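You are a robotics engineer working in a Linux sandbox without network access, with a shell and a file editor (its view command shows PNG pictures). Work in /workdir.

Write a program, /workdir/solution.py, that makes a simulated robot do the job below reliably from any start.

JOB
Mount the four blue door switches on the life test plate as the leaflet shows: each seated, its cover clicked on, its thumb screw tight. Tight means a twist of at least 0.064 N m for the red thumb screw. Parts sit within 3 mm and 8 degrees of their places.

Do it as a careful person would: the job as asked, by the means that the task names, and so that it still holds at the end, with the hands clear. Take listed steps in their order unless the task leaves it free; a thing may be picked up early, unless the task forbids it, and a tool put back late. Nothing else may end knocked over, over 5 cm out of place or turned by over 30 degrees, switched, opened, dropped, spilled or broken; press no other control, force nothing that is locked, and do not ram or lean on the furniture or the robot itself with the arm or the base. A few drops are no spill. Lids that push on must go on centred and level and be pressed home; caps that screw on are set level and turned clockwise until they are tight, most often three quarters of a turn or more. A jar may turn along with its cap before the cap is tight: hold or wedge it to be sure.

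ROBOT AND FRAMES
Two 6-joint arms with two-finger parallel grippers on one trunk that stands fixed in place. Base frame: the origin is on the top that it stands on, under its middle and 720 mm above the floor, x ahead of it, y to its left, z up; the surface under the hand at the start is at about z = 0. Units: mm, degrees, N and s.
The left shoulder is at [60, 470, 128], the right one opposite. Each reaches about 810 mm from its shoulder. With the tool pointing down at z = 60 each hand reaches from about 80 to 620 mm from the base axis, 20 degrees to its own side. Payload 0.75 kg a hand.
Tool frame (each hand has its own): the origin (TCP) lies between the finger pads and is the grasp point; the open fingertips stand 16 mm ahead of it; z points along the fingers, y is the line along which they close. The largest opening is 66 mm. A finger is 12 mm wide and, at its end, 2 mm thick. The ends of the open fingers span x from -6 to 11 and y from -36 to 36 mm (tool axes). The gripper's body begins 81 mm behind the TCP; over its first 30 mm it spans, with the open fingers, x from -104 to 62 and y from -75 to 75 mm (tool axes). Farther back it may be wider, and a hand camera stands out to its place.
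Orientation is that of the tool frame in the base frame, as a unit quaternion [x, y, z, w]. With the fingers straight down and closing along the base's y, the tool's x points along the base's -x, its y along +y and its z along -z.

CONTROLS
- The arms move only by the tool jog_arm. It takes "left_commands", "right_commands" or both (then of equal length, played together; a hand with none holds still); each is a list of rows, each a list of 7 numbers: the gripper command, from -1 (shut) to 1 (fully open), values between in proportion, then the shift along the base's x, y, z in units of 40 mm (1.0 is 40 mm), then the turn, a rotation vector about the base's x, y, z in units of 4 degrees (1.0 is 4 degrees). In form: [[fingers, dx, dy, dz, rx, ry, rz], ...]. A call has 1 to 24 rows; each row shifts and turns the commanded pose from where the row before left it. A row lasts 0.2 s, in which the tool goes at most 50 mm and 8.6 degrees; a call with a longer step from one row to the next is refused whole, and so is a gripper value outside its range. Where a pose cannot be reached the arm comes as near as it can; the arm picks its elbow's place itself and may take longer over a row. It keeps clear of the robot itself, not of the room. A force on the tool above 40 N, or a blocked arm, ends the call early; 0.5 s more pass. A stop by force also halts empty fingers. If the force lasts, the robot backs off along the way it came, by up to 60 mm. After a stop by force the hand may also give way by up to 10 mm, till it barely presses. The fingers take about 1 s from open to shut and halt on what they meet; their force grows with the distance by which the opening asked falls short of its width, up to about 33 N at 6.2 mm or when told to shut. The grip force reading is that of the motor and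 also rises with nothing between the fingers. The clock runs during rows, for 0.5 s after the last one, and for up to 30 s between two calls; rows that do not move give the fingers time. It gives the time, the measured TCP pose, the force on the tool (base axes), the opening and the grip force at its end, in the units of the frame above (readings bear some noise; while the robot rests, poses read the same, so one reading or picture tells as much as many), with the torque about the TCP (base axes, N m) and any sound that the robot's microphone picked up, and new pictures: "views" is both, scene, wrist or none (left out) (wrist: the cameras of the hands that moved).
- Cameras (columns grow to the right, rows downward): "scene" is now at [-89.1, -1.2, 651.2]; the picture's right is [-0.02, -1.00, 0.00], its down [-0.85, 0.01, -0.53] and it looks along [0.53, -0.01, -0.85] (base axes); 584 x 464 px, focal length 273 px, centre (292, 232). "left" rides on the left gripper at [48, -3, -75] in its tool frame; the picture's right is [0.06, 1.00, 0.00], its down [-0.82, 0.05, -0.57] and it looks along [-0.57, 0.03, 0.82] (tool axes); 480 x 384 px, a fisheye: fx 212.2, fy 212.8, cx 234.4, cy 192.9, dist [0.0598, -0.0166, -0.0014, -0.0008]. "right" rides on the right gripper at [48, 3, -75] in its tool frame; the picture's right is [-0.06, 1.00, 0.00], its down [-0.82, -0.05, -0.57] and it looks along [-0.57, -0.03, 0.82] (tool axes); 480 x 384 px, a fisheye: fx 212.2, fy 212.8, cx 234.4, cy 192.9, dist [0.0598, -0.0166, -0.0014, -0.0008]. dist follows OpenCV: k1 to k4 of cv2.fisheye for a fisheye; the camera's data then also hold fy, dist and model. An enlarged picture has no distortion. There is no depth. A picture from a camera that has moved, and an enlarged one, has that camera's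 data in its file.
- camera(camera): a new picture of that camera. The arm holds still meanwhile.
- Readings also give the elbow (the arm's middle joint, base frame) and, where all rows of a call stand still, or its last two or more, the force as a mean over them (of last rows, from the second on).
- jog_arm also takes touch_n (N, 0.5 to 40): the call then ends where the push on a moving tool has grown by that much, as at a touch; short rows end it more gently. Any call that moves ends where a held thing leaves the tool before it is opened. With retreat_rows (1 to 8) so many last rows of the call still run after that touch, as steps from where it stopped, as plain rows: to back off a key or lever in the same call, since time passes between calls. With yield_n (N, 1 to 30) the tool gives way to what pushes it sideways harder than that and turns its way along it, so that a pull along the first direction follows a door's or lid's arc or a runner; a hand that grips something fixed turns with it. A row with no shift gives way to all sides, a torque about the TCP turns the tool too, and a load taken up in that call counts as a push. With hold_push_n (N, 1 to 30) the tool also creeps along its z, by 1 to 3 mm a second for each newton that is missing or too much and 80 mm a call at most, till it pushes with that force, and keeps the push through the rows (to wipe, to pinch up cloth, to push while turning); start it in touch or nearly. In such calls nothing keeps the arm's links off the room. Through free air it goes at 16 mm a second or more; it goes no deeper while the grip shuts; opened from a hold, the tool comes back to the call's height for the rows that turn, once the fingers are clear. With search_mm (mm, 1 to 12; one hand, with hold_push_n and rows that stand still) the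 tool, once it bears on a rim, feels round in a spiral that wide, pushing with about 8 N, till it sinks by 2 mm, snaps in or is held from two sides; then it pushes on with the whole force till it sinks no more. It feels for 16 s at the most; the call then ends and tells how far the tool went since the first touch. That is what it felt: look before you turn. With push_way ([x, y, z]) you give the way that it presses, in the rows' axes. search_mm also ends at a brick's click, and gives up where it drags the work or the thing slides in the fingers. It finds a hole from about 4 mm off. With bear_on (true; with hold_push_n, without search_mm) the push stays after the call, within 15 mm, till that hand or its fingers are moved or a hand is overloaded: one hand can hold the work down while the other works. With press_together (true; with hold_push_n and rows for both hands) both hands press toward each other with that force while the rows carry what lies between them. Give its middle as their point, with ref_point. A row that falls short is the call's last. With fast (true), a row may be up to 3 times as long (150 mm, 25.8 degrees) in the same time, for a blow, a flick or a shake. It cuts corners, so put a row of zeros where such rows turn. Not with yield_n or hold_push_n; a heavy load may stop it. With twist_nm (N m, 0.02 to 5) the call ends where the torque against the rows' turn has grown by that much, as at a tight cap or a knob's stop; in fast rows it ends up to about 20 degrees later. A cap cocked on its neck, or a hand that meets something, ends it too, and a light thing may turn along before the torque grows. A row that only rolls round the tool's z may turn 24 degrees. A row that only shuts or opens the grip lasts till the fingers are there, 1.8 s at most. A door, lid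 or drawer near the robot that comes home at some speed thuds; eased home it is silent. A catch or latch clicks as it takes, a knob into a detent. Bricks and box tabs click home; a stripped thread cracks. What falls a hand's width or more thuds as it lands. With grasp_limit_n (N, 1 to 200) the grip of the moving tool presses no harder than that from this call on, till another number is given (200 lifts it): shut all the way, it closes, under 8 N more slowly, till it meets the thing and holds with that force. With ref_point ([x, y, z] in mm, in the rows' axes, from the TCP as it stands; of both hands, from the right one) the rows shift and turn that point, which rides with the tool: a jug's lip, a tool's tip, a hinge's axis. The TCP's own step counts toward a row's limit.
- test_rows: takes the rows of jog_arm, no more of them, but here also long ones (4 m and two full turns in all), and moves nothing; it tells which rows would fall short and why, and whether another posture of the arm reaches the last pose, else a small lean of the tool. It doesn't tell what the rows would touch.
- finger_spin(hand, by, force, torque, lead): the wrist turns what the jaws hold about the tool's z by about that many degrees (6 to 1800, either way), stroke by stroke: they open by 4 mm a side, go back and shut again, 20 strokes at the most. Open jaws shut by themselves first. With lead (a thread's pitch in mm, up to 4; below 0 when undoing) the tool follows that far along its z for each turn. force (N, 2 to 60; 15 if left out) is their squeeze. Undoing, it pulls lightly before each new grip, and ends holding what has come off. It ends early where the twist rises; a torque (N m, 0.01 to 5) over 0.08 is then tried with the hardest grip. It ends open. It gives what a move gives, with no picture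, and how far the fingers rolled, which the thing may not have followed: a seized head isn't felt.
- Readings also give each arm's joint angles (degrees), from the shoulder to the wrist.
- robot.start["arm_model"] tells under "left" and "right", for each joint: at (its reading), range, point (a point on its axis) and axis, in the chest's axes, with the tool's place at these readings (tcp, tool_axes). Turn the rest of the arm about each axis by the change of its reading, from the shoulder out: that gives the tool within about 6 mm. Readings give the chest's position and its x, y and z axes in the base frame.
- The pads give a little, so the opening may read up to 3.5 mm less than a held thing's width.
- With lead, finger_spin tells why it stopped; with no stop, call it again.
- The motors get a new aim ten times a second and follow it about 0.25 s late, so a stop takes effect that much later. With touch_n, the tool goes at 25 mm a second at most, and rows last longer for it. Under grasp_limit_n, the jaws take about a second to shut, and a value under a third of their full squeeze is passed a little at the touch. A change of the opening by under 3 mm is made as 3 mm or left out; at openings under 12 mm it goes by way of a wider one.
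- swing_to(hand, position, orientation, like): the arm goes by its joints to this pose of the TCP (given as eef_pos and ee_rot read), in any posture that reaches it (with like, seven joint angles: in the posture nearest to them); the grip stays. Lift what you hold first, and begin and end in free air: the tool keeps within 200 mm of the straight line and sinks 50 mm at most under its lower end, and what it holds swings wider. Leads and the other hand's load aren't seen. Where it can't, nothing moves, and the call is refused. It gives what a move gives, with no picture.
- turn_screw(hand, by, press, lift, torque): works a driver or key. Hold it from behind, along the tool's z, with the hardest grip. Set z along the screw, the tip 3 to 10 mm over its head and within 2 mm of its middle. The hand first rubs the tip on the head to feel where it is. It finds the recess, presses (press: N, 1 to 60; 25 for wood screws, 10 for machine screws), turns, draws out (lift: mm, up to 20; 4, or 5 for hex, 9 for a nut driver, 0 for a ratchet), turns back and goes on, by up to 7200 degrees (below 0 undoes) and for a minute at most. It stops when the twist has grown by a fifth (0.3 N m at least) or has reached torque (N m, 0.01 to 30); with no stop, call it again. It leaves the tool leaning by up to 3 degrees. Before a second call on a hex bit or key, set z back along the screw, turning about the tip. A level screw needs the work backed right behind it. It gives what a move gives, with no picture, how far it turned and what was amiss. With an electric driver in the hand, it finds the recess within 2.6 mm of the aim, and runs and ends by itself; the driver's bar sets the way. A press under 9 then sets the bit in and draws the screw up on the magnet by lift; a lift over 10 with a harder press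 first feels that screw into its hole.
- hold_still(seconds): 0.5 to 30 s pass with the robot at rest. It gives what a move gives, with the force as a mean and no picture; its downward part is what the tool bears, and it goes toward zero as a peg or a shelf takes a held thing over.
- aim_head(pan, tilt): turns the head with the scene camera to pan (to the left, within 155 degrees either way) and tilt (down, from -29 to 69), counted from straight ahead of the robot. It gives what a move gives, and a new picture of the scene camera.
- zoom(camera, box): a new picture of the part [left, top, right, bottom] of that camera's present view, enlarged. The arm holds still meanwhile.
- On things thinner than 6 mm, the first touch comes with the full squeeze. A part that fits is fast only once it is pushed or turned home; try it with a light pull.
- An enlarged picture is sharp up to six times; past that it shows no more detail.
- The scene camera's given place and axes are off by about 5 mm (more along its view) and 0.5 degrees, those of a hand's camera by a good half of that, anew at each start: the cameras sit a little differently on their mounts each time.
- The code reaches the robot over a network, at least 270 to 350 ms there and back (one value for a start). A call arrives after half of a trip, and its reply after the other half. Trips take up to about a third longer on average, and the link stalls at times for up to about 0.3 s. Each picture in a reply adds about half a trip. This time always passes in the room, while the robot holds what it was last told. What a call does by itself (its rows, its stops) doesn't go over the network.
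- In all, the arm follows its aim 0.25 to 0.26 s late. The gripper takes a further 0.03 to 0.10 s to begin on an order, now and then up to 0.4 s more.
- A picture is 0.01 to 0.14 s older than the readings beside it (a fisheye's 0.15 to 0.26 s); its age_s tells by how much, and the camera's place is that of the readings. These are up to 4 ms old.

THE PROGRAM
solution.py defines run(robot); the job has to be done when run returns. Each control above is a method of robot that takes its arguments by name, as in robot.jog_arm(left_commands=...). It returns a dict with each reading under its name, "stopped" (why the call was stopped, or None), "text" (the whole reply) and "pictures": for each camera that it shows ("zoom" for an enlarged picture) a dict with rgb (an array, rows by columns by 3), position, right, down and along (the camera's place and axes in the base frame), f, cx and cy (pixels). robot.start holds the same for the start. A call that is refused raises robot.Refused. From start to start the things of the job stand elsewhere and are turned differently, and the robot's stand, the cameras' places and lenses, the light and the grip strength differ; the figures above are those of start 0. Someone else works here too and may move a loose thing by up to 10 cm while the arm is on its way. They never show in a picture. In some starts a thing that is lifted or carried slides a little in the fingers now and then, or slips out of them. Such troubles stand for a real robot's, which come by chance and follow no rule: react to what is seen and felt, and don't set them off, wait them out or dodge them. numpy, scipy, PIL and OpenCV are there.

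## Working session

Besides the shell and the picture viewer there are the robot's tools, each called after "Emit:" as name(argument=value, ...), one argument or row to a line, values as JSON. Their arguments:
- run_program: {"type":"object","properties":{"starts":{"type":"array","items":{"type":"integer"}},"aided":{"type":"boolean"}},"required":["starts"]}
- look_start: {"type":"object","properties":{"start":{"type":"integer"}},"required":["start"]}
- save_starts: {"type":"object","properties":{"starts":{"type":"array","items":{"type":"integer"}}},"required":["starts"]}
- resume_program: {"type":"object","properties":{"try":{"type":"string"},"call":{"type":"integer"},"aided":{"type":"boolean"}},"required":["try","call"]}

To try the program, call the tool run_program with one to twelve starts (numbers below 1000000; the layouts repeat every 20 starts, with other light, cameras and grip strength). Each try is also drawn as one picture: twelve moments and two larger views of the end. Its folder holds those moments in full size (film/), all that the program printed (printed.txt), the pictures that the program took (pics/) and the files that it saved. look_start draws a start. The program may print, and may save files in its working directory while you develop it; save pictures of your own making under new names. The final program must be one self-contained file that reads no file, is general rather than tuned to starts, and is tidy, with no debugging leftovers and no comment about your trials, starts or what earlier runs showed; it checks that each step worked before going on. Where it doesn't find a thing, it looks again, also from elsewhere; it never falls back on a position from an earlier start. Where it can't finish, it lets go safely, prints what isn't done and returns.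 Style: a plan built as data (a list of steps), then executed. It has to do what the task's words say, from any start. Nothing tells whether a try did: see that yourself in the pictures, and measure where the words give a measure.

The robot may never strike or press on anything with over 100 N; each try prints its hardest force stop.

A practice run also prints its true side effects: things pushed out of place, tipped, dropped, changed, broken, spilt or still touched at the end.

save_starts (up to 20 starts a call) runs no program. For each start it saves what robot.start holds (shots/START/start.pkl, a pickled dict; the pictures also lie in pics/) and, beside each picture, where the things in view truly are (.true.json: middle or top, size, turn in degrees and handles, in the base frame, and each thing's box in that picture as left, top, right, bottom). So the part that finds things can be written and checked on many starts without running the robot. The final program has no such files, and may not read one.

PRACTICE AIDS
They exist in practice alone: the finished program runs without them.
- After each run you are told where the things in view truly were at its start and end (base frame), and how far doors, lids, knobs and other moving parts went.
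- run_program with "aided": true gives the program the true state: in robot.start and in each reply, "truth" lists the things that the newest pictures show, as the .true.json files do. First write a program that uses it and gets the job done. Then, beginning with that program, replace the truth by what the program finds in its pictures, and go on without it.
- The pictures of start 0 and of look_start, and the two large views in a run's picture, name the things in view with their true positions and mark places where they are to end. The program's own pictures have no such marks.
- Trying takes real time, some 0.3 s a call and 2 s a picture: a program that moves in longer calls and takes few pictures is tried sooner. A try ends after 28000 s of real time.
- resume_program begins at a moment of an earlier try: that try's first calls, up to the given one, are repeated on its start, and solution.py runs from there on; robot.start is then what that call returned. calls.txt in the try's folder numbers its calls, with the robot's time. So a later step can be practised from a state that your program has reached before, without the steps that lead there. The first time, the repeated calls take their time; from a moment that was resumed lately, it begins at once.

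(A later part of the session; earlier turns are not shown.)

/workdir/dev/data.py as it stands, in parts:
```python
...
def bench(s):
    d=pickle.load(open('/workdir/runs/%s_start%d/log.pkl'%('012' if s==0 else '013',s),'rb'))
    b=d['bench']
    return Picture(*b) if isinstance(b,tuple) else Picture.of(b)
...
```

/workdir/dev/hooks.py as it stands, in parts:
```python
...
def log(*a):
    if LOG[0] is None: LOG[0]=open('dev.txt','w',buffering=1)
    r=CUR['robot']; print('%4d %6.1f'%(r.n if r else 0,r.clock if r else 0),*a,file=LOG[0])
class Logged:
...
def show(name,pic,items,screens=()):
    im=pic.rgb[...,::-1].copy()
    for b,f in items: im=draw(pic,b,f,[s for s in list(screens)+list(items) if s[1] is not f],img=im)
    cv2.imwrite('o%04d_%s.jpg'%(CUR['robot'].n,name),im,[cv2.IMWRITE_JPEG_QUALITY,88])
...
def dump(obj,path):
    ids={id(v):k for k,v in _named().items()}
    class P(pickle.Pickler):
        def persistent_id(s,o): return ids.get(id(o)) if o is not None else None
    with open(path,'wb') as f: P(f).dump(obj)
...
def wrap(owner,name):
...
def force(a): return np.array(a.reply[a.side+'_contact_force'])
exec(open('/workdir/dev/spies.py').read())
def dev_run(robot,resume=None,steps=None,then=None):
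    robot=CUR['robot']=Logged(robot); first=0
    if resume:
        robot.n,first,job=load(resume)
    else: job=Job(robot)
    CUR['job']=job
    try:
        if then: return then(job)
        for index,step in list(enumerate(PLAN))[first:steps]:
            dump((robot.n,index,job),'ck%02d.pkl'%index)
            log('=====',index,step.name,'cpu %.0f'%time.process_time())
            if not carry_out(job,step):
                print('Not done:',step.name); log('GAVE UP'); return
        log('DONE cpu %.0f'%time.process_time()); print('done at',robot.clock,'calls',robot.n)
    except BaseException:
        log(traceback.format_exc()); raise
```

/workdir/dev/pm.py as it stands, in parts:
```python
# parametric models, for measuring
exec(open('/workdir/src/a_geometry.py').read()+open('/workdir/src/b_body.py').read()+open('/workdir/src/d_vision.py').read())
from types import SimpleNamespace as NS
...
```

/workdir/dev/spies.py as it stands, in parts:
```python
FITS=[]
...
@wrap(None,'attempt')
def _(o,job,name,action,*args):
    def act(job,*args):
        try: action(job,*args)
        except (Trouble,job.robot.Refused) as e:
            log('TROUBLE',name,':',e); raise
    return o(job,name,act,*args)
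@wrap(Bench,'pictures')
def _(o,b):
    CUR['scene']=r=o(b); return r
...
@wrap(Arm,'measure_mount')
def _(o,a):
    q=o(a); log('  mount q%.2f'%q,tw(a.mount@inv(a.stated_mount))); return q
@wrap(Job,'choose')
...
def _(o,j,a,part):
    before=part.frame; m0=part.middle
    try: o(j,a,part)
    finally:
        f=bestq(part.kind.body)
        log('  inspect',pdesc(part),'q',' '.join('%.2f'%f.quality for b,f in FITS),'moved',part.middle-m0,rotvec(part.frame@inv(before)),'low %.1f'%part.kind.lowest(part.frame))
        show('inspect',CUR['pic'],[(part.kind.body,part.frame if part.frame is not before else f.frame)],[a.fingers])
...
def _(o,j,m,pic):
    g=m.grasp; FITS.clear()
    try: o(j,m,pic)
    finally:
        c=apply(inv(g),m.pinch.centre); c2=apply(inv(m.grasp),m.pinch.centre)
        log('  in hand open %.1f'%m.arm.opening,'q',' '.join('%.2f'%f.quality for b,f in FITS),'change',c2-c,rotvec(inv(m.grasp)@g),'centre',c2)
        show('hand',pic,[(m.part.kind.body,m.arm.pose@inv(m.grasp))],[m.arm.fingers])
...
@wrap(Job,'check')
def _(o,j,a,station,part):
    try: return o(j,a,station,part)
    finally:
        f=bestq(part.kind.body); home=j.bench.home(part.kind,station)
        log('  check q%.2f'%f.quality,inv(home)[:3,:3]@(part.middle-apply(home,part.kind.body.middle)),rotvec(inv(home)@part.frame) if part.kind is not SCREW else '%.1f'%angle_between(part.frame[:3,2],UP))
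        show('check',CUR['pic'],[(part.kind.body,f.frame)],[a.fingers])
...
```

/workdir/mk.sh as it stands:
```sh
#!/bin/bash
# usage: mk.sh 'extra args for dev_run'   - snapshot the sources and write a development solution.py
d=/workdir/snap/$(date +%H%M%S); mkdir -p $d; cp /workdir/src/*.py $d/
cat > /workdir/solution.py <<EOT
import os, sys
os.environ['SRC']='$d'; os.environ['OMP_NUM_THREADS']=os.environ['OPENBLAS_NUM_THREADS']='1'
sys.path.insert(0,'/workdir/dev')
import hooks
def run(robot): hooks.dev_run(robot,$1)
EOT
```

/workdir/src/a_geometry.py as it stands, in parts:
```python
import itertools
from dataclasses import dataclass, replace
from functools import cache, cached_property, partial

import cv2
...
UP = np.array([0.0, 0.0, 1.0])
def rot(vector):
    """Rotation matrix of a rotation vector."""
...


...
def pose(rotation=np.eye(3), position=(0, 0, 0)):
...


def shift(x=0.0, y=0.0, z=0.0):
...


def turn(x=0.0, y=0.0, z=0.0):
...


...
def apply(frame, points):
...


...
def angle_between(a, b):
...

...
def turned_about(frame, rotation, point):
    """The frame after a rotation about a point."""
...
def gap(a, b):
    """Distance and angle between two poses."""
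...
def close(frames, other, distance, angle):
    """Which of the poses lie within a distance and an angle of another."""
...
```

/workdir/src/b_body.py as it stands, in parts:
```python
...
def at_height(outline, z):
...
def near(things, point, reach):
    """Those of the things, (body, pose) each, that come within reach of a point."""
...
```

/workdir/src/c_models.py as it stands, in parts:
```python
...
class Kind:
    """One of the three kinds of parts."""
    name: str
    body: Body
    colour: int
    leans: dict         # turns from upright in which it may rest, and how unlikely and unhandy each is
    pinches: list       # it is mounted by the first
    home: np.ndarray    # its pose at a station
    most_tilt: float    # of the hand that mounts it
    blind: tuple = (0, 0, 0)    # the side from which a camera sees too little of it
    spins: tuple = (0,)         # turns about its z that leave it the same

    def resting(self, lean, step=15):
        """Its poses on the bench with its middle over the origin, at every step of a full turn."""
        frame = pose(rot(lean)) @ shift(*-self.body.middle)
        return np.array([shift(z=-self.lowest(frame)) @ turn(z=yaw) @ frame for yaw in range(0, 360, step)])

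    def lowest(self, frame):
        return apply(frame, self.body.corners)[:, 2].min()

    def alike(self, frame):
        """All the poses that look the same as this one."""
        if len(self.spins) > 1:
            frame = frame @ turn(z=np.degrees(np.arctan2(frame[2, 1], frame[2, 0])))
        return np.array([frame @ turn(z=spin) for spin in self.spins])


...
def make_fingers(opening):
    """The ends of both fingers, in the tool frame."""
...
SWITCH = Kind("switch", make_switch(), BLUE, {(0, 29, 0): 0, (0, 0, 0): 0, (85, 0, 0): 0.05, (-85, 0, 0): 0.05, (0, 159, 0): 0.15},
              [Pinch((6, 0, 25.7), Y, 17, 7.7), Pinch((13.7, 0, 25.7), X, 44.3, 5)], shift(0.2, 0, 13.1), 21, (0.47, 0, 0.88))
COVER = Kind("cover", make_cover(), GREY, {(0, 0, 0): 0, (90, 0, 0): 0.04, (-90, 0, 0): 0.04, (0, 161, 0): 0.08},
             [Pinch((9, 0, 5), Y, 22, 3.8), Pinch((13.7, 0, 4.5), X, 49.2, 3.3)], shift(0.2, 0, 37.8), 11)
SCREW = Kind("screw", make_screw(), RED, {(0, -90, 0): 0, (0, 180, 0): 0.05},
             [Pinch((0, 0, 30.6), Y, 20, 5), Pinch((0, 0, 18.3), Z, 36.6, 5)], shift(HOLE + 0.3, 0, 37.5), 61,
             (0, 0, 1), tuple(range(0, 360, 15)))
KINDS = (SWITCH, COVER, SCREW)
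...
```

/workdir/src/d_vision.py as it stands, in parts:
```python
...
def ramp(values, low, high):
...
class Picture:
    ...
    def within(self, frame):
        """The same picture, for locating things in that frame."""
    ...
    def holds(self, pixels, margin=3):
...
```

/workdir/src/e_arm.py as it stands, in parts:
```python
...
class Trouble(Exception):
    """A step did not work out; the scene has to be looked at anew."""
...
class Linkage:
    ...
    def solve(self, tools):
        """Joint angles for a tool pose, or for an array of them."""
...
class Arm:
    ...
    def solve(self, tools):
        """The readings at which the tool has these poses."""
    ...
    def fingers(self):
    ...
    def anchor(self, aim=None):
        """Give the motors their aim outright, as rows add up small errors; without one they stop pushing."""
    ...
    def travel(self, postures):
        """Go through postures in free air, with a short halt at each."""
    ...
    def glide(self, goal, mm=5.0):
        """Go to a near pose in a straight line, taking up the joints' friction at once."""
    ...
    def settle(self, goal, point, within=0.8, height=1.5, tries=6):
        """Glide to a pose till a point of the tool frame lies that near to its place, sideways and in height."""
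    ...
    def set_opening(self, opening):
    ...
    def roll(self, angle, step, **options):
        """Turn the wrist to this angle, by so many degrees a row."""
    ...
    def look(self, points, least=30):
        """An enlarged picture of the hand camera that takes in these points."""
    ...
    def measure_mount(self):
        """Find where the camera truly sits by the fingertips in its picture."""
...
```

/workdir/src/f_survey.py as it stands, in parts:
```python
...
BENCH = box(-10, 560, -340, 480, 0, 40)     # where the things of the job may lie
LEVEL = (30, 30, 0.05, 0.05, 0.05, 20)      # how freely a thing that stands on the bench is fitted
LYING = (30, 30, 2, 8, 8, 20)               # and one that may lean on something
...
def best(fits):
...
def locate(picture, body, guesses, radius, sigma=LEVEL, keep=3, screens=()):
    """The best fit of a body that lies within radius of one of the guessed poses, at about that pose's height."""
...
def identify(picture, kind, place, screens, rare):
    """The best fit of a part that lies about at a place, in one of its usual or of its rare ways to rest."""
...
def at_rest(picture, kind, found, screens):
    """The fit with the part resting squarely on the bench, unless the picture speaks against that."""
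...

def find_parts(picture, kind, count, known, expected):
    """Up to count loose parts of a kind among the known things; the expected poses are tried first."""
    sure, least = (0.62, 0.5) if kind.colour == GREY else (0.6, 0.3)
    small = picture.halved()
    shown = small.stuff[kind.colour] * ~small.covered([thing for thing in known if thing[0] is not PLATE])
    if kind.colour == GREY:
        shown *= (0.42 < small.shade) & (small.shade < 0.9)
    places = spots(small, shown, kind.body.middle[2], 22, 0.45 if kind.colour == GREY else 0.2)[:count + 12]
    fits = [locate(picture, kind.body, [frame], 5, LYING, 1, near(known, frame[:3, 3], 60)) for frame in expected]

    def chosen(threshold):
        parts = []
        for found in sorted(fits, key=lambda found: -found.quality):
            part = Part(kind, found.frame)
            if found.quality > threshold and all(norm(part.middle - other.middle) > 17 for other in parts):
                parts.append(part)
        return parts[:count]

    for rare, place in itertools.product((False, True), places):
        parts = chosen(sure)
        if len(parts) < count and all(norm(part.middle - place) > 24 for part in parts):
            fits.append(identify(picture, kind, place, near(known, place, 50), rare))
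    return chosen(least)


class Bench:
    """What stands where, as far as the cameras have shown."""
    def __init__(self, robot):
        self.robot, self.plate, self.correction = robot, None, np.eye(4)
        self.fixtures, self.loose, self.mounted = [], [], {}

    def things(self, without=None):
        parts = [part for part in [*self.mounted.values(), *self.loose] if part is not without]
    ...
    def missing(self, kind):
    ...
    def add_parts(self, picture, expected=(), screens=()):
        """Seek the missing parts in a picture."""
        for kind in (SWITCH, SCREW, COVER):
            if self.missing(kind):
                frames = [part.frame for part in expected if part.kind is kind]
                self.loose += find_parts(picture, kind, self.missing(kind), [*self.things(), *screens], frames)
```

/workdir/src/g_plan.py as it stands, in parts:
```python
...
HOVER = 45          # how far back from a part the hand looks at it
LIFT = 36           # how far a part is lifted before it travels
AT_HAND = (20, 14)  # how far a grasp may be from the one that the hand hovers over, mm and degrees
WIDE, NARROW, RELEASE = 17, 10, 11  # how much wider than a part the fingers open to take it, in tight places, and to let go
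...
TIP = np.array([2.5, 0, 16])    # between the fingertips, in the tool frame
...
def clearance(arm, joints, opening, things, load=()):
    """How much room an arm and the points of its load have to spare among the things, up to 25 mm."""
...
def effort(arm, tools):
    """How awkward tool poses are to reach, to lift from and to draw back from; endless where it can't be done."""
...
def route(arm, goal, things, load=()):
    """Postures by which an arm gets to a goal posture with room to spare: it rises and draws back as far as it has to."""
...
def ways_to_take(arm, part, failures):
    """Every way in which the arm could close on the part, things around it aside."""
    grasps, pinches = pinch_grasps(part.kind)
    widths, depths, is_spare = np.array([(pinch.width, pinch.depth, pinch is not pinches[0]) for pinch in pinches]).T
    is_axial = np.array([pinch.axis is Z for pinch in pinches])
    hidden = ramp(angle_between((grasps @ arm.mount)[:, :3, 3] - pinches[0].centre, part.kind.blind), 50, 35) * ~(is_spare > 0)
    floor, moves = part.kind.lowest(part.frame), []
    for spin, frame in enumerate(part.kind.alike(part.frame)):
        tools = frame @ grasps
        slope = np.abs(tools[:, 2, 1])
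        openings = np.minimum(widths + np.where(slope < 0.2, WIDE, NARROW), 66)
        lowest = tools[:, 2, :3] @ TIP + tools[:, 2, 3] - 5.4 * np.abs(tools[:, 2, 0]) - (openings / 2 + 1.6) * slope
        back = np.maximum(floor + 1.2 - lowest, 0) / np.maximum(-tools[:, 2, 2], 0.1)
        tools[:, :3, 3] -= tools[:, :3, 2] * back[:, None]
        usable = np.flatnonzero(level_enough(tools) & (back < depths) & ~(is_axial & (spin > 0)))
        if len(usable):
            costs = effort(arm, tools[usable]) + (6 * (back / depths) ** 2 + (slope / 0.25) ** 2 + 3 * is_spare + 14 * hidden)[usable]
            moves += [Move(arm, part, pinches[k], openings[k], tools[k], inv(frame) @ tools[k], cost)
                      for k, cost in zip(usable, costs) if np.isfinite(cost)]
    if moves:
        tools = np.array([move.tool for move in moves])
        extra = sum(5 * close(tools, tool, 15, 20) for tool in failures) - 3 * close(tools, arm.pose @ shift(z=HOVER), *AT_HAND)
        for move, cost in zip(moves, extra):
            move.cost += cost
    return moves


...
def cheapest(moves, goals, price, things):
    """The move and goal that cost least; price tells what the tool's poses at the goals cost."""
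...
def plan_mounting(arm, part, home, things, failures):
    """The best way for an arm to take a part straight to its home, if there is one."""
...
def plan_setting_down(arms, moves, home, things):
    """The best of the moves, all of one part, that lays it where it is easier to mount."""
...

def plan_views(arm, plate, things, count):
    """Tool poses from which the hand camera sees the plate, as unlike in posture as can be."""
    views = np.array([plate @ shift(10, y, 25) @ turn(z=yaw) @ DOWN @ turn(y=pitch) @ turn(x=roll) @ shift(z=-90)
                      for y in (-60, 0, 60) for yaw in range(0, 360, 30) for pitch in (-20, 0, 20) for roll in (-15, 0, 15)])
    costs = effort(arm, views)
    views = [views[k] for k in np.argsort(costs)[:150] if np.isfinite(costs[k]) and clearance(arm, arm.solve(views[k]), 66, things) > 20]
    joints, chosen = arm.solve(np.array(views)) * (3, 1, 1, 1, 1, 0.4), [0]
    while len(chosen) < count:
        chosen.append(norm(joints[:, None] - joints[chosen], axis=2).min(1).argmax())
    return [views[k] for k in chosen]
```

```bash
cd /workdir; cat > src/h_job.py <<'EOF'


# ---------------------------------------------------------------- the job

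OVER = 28   # how high over its home a part is lined up
DESCENT = {SWITCH: ((-0.3, 18), (-1, 10), (-2, 4), (-2, -2)),   # the way home, as (x, z) from there
           COVER: ((0, 20), (0, 11.5), (0, 5.5), (0, 0.5)),
           SCREW: ((0, 11), (0, 4), (0, -1.5))}
SURE = {SWITCH: 0.68, COVER: 0.7, SCREW: 0.6}       # the quality of a fit from close by that needs no second thought
PLAUSIBLE = {SWITCH: 0.35, COVER: 0.45, SCREW: 0.35}
AS_TAKEN = (1, 0.8, 0.8, 1.5, 1.2, 1.5)     # how freely a held part is fitted, in the tool frame,
SLID = (4, 0.8, 4, 5, 8, 2)                 # and one that has slid in the fingers
SLIDES = ((0, 0, 0), (8, 0, 0), (-8, 0, 0), (0, 12, 0), (0, -12, 0), (0, 25, 0), (0, -25, 0))
STROKE = 160        # the wrist turns a screw from minus to plus this angle
TWIST = 0.1         # N m at which a screw counts as tight
THREAD = 1450       # degrees from a screw that stands in its hole to a tight one
SINKING = 3.3       # and how far it sinks meanwhile


class Job:
    """The steps of the job. Each checks its result, and raises Trouble where it is not as it should be."""

    def __init__(self, robot):
        self.robot, self.bench = robot, Bench(robot)
        self.arms = {side: Arm(robot, side) for side in ("left", "right")}
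        self.intended = None    # the move by which a part is about to be taken
        self.carried = None     # the move of the part that a hand holds
        self.failures = []      # tool poses at which taking a part did not work out
        self.turned = {}        # how far each screw has been turned
        self.surveyed = None    # the kind of part for which the bench was last surveyed
        self.scene_of_trouble = BENCH_MIDDLE

    # ------------------------------------------------ moving about

    def go(self, arm, tool):
        for other in self.arms.values():
            if other is not arm:
                self.park(other)
        load = [apply(inv(self.carried.grasp), self.carried.part.kind.body.points[::6])] if self.carried else []
        arm.travel(route(arm, arm.solve(tool), self.bench.things(), load))

    def park(self, arm):
        rest = arm.linkage.solve(shift(250, arm.linkage.shoulder[1], 220) @ DOWN)
        if np.abs(arm.read - rest).max() > 3:
            arm.travel([*route(arm, np.r_[arm.read[0], rest[1:]], self.bench.things()), rest])

    def clear_hands(self):
        for arm in self.arms.values():
            self.park(arm)

    def wake(self):
        for arm in self.arms.values():
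            arm.anchor()
        self.clear_hands()

    def recover(self):
        """Get both hands free and out of the way, whatever they were at."""
        self.failures += [self.intended.tool] if self.intended else []
        self.surveyed = self.intended = None
        for arm in self.arms.values():
            arm.anchor()
            if arm.pose[2, 3] < 150:
                self.scene_of_trouble = arm.pose[:3, 3]
            if arm.holding and self.carried and self.carried.arm is arm:
                arm.glide(shift(z=OVER) @ arm.pose)
                self.lay_aside(self.carried, self.bench.plate)
            elif arm.pose[2, 3] < 100:
                self.let_go(arm)
        self.carried = None
        self.clear_hands()

    # ------------------------------------------------ looking

    def find_plate(self):
        self.robot.aim_head(pan=0, tilt=62)
        self.bench.find_plate()
        self.bench.survey()

    def survey(self, kind):
        """Find the loose parts: with the head camera and, where some of this kind are missing, with the hands'."""
        self.clear_hands()
        self.bench.survey()
        places = [apply(self.bench.plate, (10, y, 0)) for y in (-55, 55)] + list(LOOKOUTS)
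        for place in sorted(places, key=lambda place: norm(place - self.scene_of_trouble)):
            arm = self.bench.missing(kind) and self.view(shift(*place), 130)
            if arm:
                self.bench.add_parts(arm.look(place + box(-120, 120, -120, 120, 0, 0)), screens=[arm.fingers])
        self.surveyed = kind

    def view(self, frame, height):
        """Bring a hand's camera over a place; returns the arm, if one gets there."""
        views = [(arm, view) for arm in self.arms.values() for view in views_of(arm, frame, height, self.bench.things(), 1)]
        arm, view = min(views, key=lambda item: effort(*item), default=(None, None))
        if arm:
            arm.grip = 1.0
            self.go(arm, view)
        return arm

    def calibrate(self, side):
        """Learn how far an arm's readings are off, from several views of the plate."""
        arm, plate = self.arms[side], self.bench.plate
        arm.set_opening(66)
        if arm.measure_mount() < 0.4:
            raise Trouble(f"the {side} camera does not show its fingers")
        for view in plan_calibration(arm, plate, self.bench.things(), 9):
            self.go(arm, view if arm.sightings else view @ shift(z=-40))
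            picture = arm.look(apply(plate, PLATE.bounds) if not arm.sightings else apply(arm.pose, box(-30, 70, -60, 60, 50, 50)))
            radius, angle = (14, 3) if arm.sightings else (40, 6)
            guesses = [plate @ turn(z=yaw) for yaw in np.arange(-angle, angle + 1, 3)]
            found = locate(picture, PLATE, guesses, radius, (radius,) * 3 + (angle,) * 3, 2, [arm.fingers])
            found = fit(picture, PLATE, found.frame, 1.5, screens=[arm.fingers])
            if found.quality > 0.45:
                arm.calibrate(found.frame, plate)
                if len(arm.sightings) >= 5 and gap(found.frame, plate)[0] < 3:
                    return
        arm.sightings.clear()
        raise Trouble(f"the views of the {side} camera do not agree")

    def inspect(self, arm, part):
        """Find a loose part anew, from close by."""
        kind, middle = part.kind, part.middle
        picture = arm.look(middle + box(-34, 34, -34, 34, -8, 8))
        screens = [arm.fingers, *near(self.bench.things(part), middle, 60)]
        found = locate(picture, kind.body, [turned_about(part.frame, rot(UP * yaw), middle) for yaw in (-8, 0, 8)], 14, LYING, 2, screens)
        for rare in (False, True):
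            if found.quality < SURE[kind] - 0.1 * rare:
                found = best([found, identify(picture, kind, middle, screens, rare)])
        if found.quality < PLAUSIBLE[kind]:
            self.bench.vacant.append(middle)
            raise Trouble(f"the {kind.name} is not where it was")
        part.frame = at_rest(picture, kind, found, screens).frame

    def measure_grasp(self, move, picture):
        """Find how the held part sits in the fingers."""
        arm, kind = move.arm, move.part.kind
        picture, held, screens = picture.within(arm.pose), inv(move.grasp), [(make_fingers(arm.opening), np.eye(4))]
        found = fit(picture, kind.body, held, 1.5, AS_TAKEN, screens)
        for slide in SLIDES:
            if not any(slide) or found.quality < SURE[kind] - 0.1:
                slid = fit(picture, kind.body, turned_about(held, rot(slide), TIP - 6 * Z), 4, SLID, screens)
                found = best([found, Fit(slid.frame, slid.quality - 0.06)])
        if found.quality < PLAUSIBLE[kind]:
            raise Trouble(f"the {kind.name} does not show in the fingers")
        move.grasp, move.part.frame = inv(found.frame), arm.pose @ found.frame

    def sight(self, arm, station, others=()):
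        """A picture of a station, and how the plate in it lies off its place; others are parts in front of it."""
        plate = self.bench.plate
        points = [apply(plate @ shift(y=STATIONS[station]), box(-30, 50, -48, 48, 12, 40))]
        picture = arm.look(np.vstack(points + [apply(part.frame, part.kind.body.bounds) for part in others]))
        screens = [arm.fingers, *((part.kind.body, part.frame) for part in [*self.bench.mounted.values(), *others])]
        found = locate(picture, PLATE, [plate], 8, (5, 5, 5, 1, 1, 1), 1, screens)
        if found.quality < 0.3:
            raise Trouble("the plate does not show in the hand camera")
        return picture, found.frame @ inv(plate)

    def check(self, arm, station, part, sunk=0.0):
        """See that a part sits at its home, or so far below it; returns how the plate lies off its place."""
        kind = part.kind
        part.frame = home = shift(z=-sunk) @ self.bench.home(kind, station)
        self.bench.mounted.pop((kind, station), None)
        picture, offset = self.sight(arm, station, [part])
        screens = [arm.fingers, *((body, offset @ frame) for body, frame in near(self.bench.things(), part.middle, 40))]
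        found = locate(picture, kind.body, [offset @ home], 6, (3, 3, 3, 5, 5, 5), 1, screens)
        part.frame = inv(offset) @ found.frame
        distance = norm(part.middle - apply(home, kind.body.middle))
        angle = angle_between(part.frame[:3, 2], UP) if kind is SCREW else gap(part.frame, home)[1]
        if found.quality < PLAUSIBLE[kind] or distance > 2.8 or angle > 7:
            raise Trouble(f"the {kind.name} does not sit at its place")
        self.bench.mounted[kind, station] = part
        return offset

    # ------------------------------------------------ taking parts and laying them down

    def choose(self, parts, home):
        """The best move that brings one of the parts to its home, or nearer to that."""
        arms, things = self.arms.values(), self.bench.things
        moves = [plan_mounting(arm, part, home, things(part), self.failures) for part in parts for arm in arms]
        for part in parts if all(move.cost > 22 for move in filter(None, moves)) else ():
            ways = [move for arm in arms for move in ways_to_take(arm, part, self.failures)]
            moves.append(ways and plan_setting_down(arms, ways, home, things(part)))
        return min(filter(None, moves), key=lambda move: move.cost + 8 * (not move.mounts) + move.part.middle[1] / 100, default=None)

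    def approach(self, kind, home):
        """Bring a hand over a part, and settle there how to take it."""
        if self.surveyed is not kind:
            self.survey(kind)
        parts = [part for part in self.bench.loose if part.kind is kind]
        move = self.choose(parts, home)
        for _ in range(4):
            if not move:
                break
            self.intended, arm, hover = move, move.arm, move.hover
            arm.grip = move.opening / 33 - 1
            self.go(arm, hover)
            self.inspect(arm, move.part)
            move = self.choose([move.part], home) or self.choose(parts, home)
            if move and move.arm is arm and close(move.hover, hover, *AT_HAND):
                return move
        raise Trouble(f"no {kind.name} is within reach" if parts else f"no {kind.name} is in view")

    def pick_up(self, move):
        self.intended, arm, part = move, move.arm, move.part
        arm.grip = move.opening / 33 - 1
        arm.glide(move.tool @ shift(z=-28), 8)
        for back in (12, 3):
            arm.glide(move.tool @ shift(z=-back))
        arm.settle(move.tool, TIP, 1.2, 1.0, 4)
        if norm(apply(arm.pose, TIP) - apply(move.tool, TIP)) > 3.5:
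            raise Trouble(f"the fingers do not get round the {part.kind.name}")
        arm.set_opening(0)
        if not -4.5 < arm.opening - move.pinch.width < 2:
            raise Trouble(f"the fingers shut to {arm.opening} mm on the {part.kind.name}")
        move.grasp, self.carried = inv(part.frame) @ move.tool, move
        self.bench.loose.remove(part)
        arm.glide(shift(z=LIFT) @ move.tool, 8)
        self.measure_grasp(move, arm.look(apply(arm.pose @ inv(move.grasp), part.kind.body.bounds), 60))
        self.intended = None

    def let_go(self, arm):
        """Open the fingers a little and draw them back."""
        if arm.grip < -0.9:
            arm.set_opening(arm.opening + RELEASE + 1)
        self.carried = None
        arm.glide(arm.pose @ shift(z=-HOVER), 8)

    def lay_aside(self, move, home):
        """Lay the held part on the bench where it is best taken from anew, or else back where it lay."""
        arm, part = move.arm, move.part
        plan = plan_setting_down(self.arms.values(), [replace(move, tool=arm.pose, cost=0)], home, self.bench.things())
        tool = plan.goal @ move.grasp if plan else move.tool
        self.go(arm, shift(z=OVER) @ tool)
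        for height in (8, 0.5):
            arm.glide(shift(z=height) @ tool)
        arm.anchor()
        part.frame = tool @ inv(move.grasp)
        self.bench.loose.append(part)
        self.let_go(arm)

    # ------------------------------------------------ mounting

    def is_mounted(self, kind, station):
        return (kind, station) in self.bench.mounted

    def mount(self, kind, station):
        """Bring a part to its home at a station, laying it down on the way where it has to be taken otherwise."""
        home = self.bench.home(kind, station)
        for _ in range(5):
            move = self.approach(kind, home)
            self.pick_up(move)
            if move.mounts and self.put_in(move, station):
                return self.check(move.arm, station, move.part)
            self.lay_aside(move, home)
        raise Trouble(f"the {kind.name} does not go into its place")

    def fits(self, move, homes):
        """Whether the part, as it is held, can be mounted in one of these poses; the best becomes the move's goal."""
        plan = cheapest([move], homes, partial(mounting_effort, move.arm, move.part.kind, slack=6), self.bench.things())
        move.goal = plan and plan.goal
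        return bool(plan)

    def put_in(self, move, station):
        """Line the held part up over its station, lower it and let go; returns whether it went in."""
        arm, part, kind = move.arm, move.part, move.part.kind
        if not self.fits(move, kind.alike(self.bench.home(kind, station))):
            return False
        self.go(arm, shift(z=OVER) @ move.goal @ move.grasp)
        for _ in range(3):
            part.frame = arm.pose @ inv(move.grasp)
            picture, offset = self.sight(arm, station, [part])
            self.measure_grasp(move, picture)
            if not self.fits(move, move.goal[None]):
                break
            home = offset @ move.goal
            height = self.lower(move, home)
            if self.snap_on(arm, height) if kind is COVER else height < 3:
                self.turned[station] = 0
                self.let_go(arm)
                return True
            arm.glide(shift(z=OVER - self.height(move, home)) @ arm.pose)
        return False

    @staticmethod
    def height(move, home):
        return (inv(home) @ move.arm.pose @ inv(move.grasp))[2, 3]

    def lower(self, move, home):
        """Lower the held part to its home till something holds it up; returns how high over it it is then."""
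        (x, z), *path = DESCENT[move.part.kind]
        move.arm.settle(home @ shift(x, 0, z) @ move.grasp, inv(move.grasp)[:3, 3], 0.7)
        for x, z in path:
            move.arm.glide(home @ shift(x, 0, z) @ move.grasp, 3)
            if self.height(move, home) > z + 4.5:
                break
        move.arm.anchor()
        return self.height(move, home)

    @staticmethod
    def snap_on(arm, height):
        """Press the held cover on till it clicks, feeling round for the switch where it rests too high."""
        before, press, feel = arm.snaps, partial(arm.push_down, 30, 10), partial(arm.push_down, 22, 3, search_mm=3)
        for push in (press, feel, press) if height < 5 else (feel, press) if height < 8.5 else ():
            push()
            if arm.snaps > before:
                return True
        return False

    def tighten(self, station):
        """Turn a screw in, stroke by stroke, till the wrist has felt it tight twice."""
        def sunk():
            return SINKING * min(self.turned[station] / THREAD, 1)

        part = self.bench.mounted[SCREW, station]
        head = self.bench.home(SCREW, station) @ shift(z=40)
        tools = head @ np.array([turn(z=yaw) @ DOWN for yaw in range(0, 360, 30)])
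        arm = min(self.arms.values(), key=lambda arm: effort(arm, tools).min())
        tool = min(tools, key=lambda tool: abs(arm.solve(tool)[5]))
        tool = tool @ turn(z=-STROKE - arm.linkage.sign * arm.solve(tool)[5]) @ shift(x=-1)
        arm.grip = 30 / 33 - 1
        self.go(arm, shift(z=OVER) @ tool)
        tool = self.check(arm, station, part, sunk()) @ tool
        arm.glide(shift(z=16) @ tool)
        tight = 0
        while tight < 2:
            if self.turned[station] > THREAD + 1000:
                raise Trouble("the screw does not get tight")
            arm.settle(shift(z=-0.6 * sunk()) @ tool, TIP - 4 * Z)
            arm.anchor()
            arm.set_opening(0)
            if not 16 < arm.opening < 21:
                raise Trouble(f"the fingers shut to {arm.opening} mm on the screw")
            try:
                arm.roll(STROKE, 22 if self.turned[station] < THREAD - 600 and not tight else 7, twist_nm=TWIST)
                tight = 0
            except Tight:
                tight = tight + 1 if arm.rolled < 40 - STROKE else 1
            self.turned[station] += arm.rolled + STROKE
            arm.set_opening(30)
            arm.roll(-STROKE, 22)
        self.let_go(arm)
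        self.check(arm, station, part, SINKING)


# ---------------------------------------------------------------- the plan

ATTEMPTS = 8


@dataclass(frozen=True)
class Step:
    name: str
    action: Callable
    arguments: tuple = ()
    holds: Callable = lambda *_: True   # whether its result still stands


def mounting(words, kind, station):
    return Step(f"{words} at {station}", Job.mount, (kind, station), Job.is_mounted)


PLAN = [Step("draw the arms back", Job.wake),
        Step("find the plate and the parts", Job.find_plate),
        *(Step(f"calibrate the {side} arm", Job.calibrate, (side,)) for side in ("left", "right")),
        *(mounting("seat the switch", SWITCH, station) for station in STATIONS),
        *(mounting("click on the cover", COVER, station) for station in STATIONS),
        *(step for station in STATIONS for step in (mounting("put in the screw", SCREW, station),
                                                    Step(f"tighten the screw at {station}", Job.tighten, (station,)))),
        Step("clear the hands", Job.clear_hands)]


def attempt(job, name, action, *arguments):
    """Whether an action went through without trouble."""
    try:
        action(job, *arguments)
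        return True
    except (Trouble, job.robot.Refused) as trouble:
        print(f"{name}: {trouble}")
        return False


def carry_out(job, done):
    """Take the first open step till none is left; after each trouble the hands are freed. Returns the steps not done."""
    troubles = Counter()
    while pending := [step for step in PLAN if step not in done or not step.holds(job, *step.arguments)]:
        step = pending[0]
        if attempt(job, step.name, step.action, *step.arguments):
            done.add(step)
            continue
        troubles[step] += 1
        if not any(attempt(job, "free the hands", Job.recover) for _ in range(4)) or troubles[step] == ATTEMPTS:
            break
    return pending


def run(robot):
    pending = carry_out(Job(robot), set())
    print("Not done: " + "; ".join(step.name for step in pending) if pending else "All four switches are mounted.")
EOF
python3 - <<'EOF'
def sub(path,pairs):
    s=open(path).read()
    for a,b in pairs:
        assert s.count(a)==1,(path,a,s.count(a))
        s=s.replace(a,b)
    open(path,'w').write(s)
sub('src/a_geometry.py',[("import itertools\n","import itertools\nfrom collections import Counter\nfrom collections.abc import Callable\n")])
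s=open('src/g_plan.py').read()
s=s[:s.index('def plan_views')]+'''def views_of(arm, frame, height, things, count):
    """Up to count tool poses from which the hand camera looks down on a place, the easiest first."""
    views = np.array([frame @ turn(z=yaw) @ DOWN @ turn(y=pitch) @ turn(x=roll) @ shift(z=-height)
                      for yaw in range(0, 360, 30) for pitch in (-20, 0, 20) for roll in (-15, 0, 15)])
    costs = effort(arm, views)
    clear = (views[k] for k in np.argsort(costs) if np.isfinite(costs[k]) and clearance(arm, arm.solve(views[k]), 66, things) > 20)
    return list(itertools.islice(clear, count))


def plan_calibration(arm, plate, things, count):
    """Views of the plate that are as unlike in posture as can be."""
    views = [view for y in (-60, 0, 60) for view in views_of(arm, plate @ shift(10, y, 25), 90, things, 100)]
    views = sorted(views, key=partial(effort, arm))[:150]
    if not views:
        raise Trouble(f"the {arm.side} hand does not get over the plate")
    joints, chosen = arm.solve(np.array(views)) * (3, 1, 1, 1, 1, 0.4), [0]
    while len(chosen) < count:
        chosen.append(norm(joints[:, None] - joints[chosen], axis=2).min(1).argmax())
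    return [views[k] for k in chosen]
'''
open('src/g_plan.py','w').write(s)
sub('src/f_survey.py',[
("LEVEL = (30","LOOKOUTS = at_height(np.array(list(itertools.product((130, 350), (-230, -10, 210, 400)))), 0)    # where a hand looks for them\nLEVEL = (30"),
("        self.fixtures, self.loose, self.mounted = [], [], {}\n","        self.fixtures, self.loose, self.mounted = [], [], {}\n        self.vacant = []    # places at which a close look has shown no part\n"),
("def find_parts(picture, kind, count, known, expected):\n    \"\"\"Up to count loose parts of a kind among the known things; the expected poses are tried first.\"\"\"",
 "def find_parts(picture, kind, count, known, expected, vacant):\n    \"\"\"Up to count loose parts of a kind among the known things; the expected poses are tried first.\"\"\""),
("""            if found.quality > threshold and all(norm(part.middle - other.middle) > 17 for other in parts):
""","""            doubted = any(norm(part.middle - place) < 12 for place in vacant)
            if found.quality > (sure if doubted else threshold) and all(norm(part.middle - other.middle) > 17 for other in parts):
"""),
("[*self.things(), *screens], frames)","[*self.things(), *screens], frames, self.vacant)"),
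])
# dev wrapper
s=open('dev/hooks.py').read()
s=s[:s.index('def dev_run')]+'''class Stop(BaseException): pass
def dev_run(robot,resume=None,steps=None,then=None):
    robot=CUR['robot']=Logged(robot); done=set()
    if resume:
        robot.n,names,job=load(resume); done={s for s in PLAN if s.name in names}
    else: job=Job(robot)
    CUR.update(job=job,done=done,steps=steps)
    try:
        if then: return then(job)
        left=carry_out(job,done)
        log('END cpu %.0f'%time.process_time(),[s.name for s in left][:1]); print('not done: '+left[0].name if left else 'all done','at',robot.clock,'calls',robot.n)
    except Stop: print('stopped as asked')
    except BaseException:
        log(traceback.format_exc()); raise
'''
open('dev/hooks.py','w').write(s)
s=open('dev/spies.py').read()
s=s.replace('''def _(o,job,name,action,*args):
''','''def _(o,job,name,action,*args):
    names=[s.name for s in PLAN]
    if name in names:
        index=names.index(name)
        if CUR.get('steps') and index>=CUR['steps']: raise Stop()
        dump((CUR['robot'].n,{s.name for s in CUR['done']},job),'ck%04d.pkl'%CUR['robot'].n)
        log('=====',index,name,'cpu %.0f'%time.process_time())
''')
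s=s.replace('''def _(o,j,a,station,part):
    try: return o(j,a,station,part)''','''def _(o,j,a,station,part,*x):
    try: return o(j,a,station,part,*x)''')
s=s.replace('''def _(o,a):
    p=a.pose; f=force(a); o(a);''','''def _(o,a,aim=None):
    p=a.pose; f=force(a); o(a,aim);''')
s=s.replace('''    g=m.grasp; FITS.clear()
''','''    g=m.grasp; FITS.clear(); keep('hand',pic,m.arm,m.part.kind,g)
''').replace('''    before=part.frame; m0=part.middle
    try: o(j,a,part)
    finally:
''','''    before=part.frame; m0=part.middle
    try: o(j,a,part)
    finally:
        keep('inspect',CUR['pic'],a,part.kind,before,j.bench.things(part))
''')
s=s.replace('FITS=[]\n','''FITS=[]
def keep(name,pic,arm,kind,*x):
    dump(((cv2.imencode('.png',pic.rgb)[1],pic.f,pic.centre,pic.frame),arm.pose,arm.opening,kind.name,*x),'k%04d_%s.pkl'%(CUR['robot'].n,name))
''',1)
s+='''@wrap(Bench,'add_parts')
def _(o,b,pic,expected=(),screens=()):
    if not screens: return o(b,pic,expected,screens)
    dump((b,(pic.rgb,pic.f,pic.centre,pic.frame),screens),'la%04d.pkl'%CUR['robot'].n)
    t=time.process_time(); o(b,pic,expected,screens)
    log('look around %.1fs'%(time.process_time()-t),'missing',[b.missing(k) for k in KINDS],' '.join(map(pdesc,b.loose)))
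    show('around',pic,[t for t in b.things() if t[0] not in(POLE,ARM_BASE,LEAFLET)],screens)
'''
open('dev/spies.py','w').write(s)
EOF
cat dev/data.py | head -30; df -h /workdir | tail -1; du -sh runs
```

```text
from core import *
import glob as _g
from lay import things
def bench(s):
    d=pickle.load(open('/workdir/runs/%s_start%d/log.pkl'%('012' if s==0 else '013',s),'rb'))
    b=d['bench']
    return Picture(*b) if isinstance(b,tuple) else Picture.of(b)
STARTS=(0,1,2,4,5,7,13,15,16)
if __name__=='__main__':
    for s in STARTS:
        P=bench(s); print(s,P.size,P.bright); cv2.imwrite(f'/tmp/b{s}.png',P.rgb[...,::-1])
def whole(s): return Picture.of(loadpic(sorted(_g.glob('/workdir/runs/%s_start%d/pics/*_scene.png'%('012' if s==0 else '013',s)))[-1]))
/dev/vda        252G  2.7G   79G   4% /
1.1G	runs
```

```bash
cd /workdir/dev; export OMP_NUM_THREADS=1 OPENBLAS_NUM_THREADS=1; (timeout 500 python3 sim_plan.py 0 1 2 4 5 > /tmp/a.txt 2>&1 &  timeout 500 python3 sim_plan.py 7 13 15 16 > /tmp/b.txt 2>&1; wait); cat /tmp/a.txt /tmp/b.txt | grep -E "start|moves|STUCK|LOOP|Error|error"; grep -h " sc(" /tmp/a.txt /tmp/b.txt | cut -c1-170 | head -20
```

```text
start 0 survey 10.6 6.1 [0, 0, 0]
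  moves 15
start 1 survey 11.4 4.1 [0, 0, 0]
  moves 15
start 2 survey 14.2 10.4 [0, 0, 0]
  moves 14
start 4 survey 10.5 3.7 [0, 0, 0]
  moves 19
start 5 survey 10.1 4.2 [0, 0, 0]
  moves 17
start 7 survey 13.1 8.4 [0, 0, 0]
  moves 16
start 13 survey 13.1 7.9 [0, 0, 0]
  moves 15
start 15 survey 12.1 3.9 [0, 0, 0]
  moves 16
start 16 survey 12.4 7.2 [0, 0, 0]
  moves 15
   FR r sc(468,-62) p0 o37 t36->M(328,76) t55 c21.5 1.7s
   FL l sc(210,9) p0 o37 t0->S(185,50) t0 c9.7 | l sc(185,50) p0 o37 t30->M(328,128) t59 c28.7 3.5s
   FR l sc(250,98) p0 o30 t32->M(328,76) t59 c38.8 2.0s
   FL r sc(325,-113) p0 o37 t0->S(310,-125) t0 c9.3 | r sc(310,-125) p0 o37 t40->M(328,128) t50 c30.8 4.7s
   RR r sc(378,-29) p0 o30 t33->M(328,-28) t54 c13.2 4.6s
   RL l sc(243,92) p0 o30 t33->M(328,24) t59 c16.0 3.0s
   FR l sc(437,-68) p0 o37 t30->M(328,76) t59 c19.3 3.0s
   FL r sc(154,-174) p0 o37 t4->S(210,-100) t5 c9.9 | r sc(210,-100) p0 o30 t37->M(328,128) t55 c22.3 2.3s
   RR r sc(357,28) p0 o30 t26->M(228,-28) t59 c14.9 5.0s
   RL l sc(269,4) p0 o30 t36->M(228,24) t45 c15.9 2.9s
   FR l sc(265,314) p0 o30 t33->M(228,76) t59 c32.2 0.6s
   FL l sc(8,214) p1 o53 t40->S(235,325) t40 c20.1 | l sc(235,325) p0 o37 t35->M(228,128) t54 c8.7 0.9s
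   RL l sc(148,-29) p0 o30 t31->M(228,24) t54 c35.9 2.7s
   FR r sc(99,-149) p0 o37 t19->S(210,-175) t20 c11.2 | r sc(210,-175) p0 o37 t30->M(228,76) t59 c15.7 3.1s
   FL r sc(285,11) p0 o30 t4->S(310,-100) t4 c16.0 | r sc(310,-100) p0 o37 t49->M(228,128) t40 c22.4 7.0s
   RL r sc(362,-28) p0 o30 t32->M(328,124) t59 c12.5 2.6s
   FR l sc(347,13) p0 o30 t33->M(328,176) t59 c34.0 2.0s
   FL l sc(258,193) p0 o37 t18->S(185,200) t10 c10.6 | l sc(185,200) p0 o37 t30->M(328,228) t59 c32.1 4.6s
   RR l sc(443,342) p0 o30 t33->M(278,-28) t59 c12.7 0.6s
   RL r sc(425,90) p0 o30 t37->M(278,24) t54 c30.0 0.4s
```

```bash
cd /workdir; cat > dev/sub.py <<'EOF'
def sub(path,pairs):
    s=open(path).read()
    for a,b in pairs:
        assert s.count(a)==1,(path,a,s.count(a))
        s=s.replace(a,b)
    open(path,'w').write(s)
EOF
python3 - <<'EOF'
import sys; sys.path.insert(0,'dev')
from sub import sub
sub('src/c_models.py',[
("    blind: tuple = (0, 0, 0)    # the side from which a camera sees too little of it\n    spins: tuple = (0,)         # turns",
 "    blind: tuple    # the side from which a camera sees little of it, and what it costs to hold it so\n    spins: tuple = (0,)     # turns"),
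("21, (0.47, 0, 0.88))","21, ((0.47, 0, 0.88), 8))"),("37.8), 11)","37.8), 11, (Z, 0))"),("(0, 0, 1), tuple(range(0, 360, 15)))","(Z, 50), tuple(range(0, 360, 15)))")])
sub('src/g_plan.py',[
("""    hidden = ramp(angle_between((grasps @ arm.mount)[:, :3, 3] - pinches[0].centre, part.kind.blind), 50, 35) * ~(is_spare > 0)
""","""    side, blindness = part.kind.blind
    hidden = ramp(angle_between((grasps @ arm.mount)[:, :3, 3] - pinches[0].centre, side), 36, 20) ** 2 * (1 - is_spare)
"""),("14 * hidden","blindness * hidden")])
EOF
./mk.sh ""
```

```text
(no output)
```

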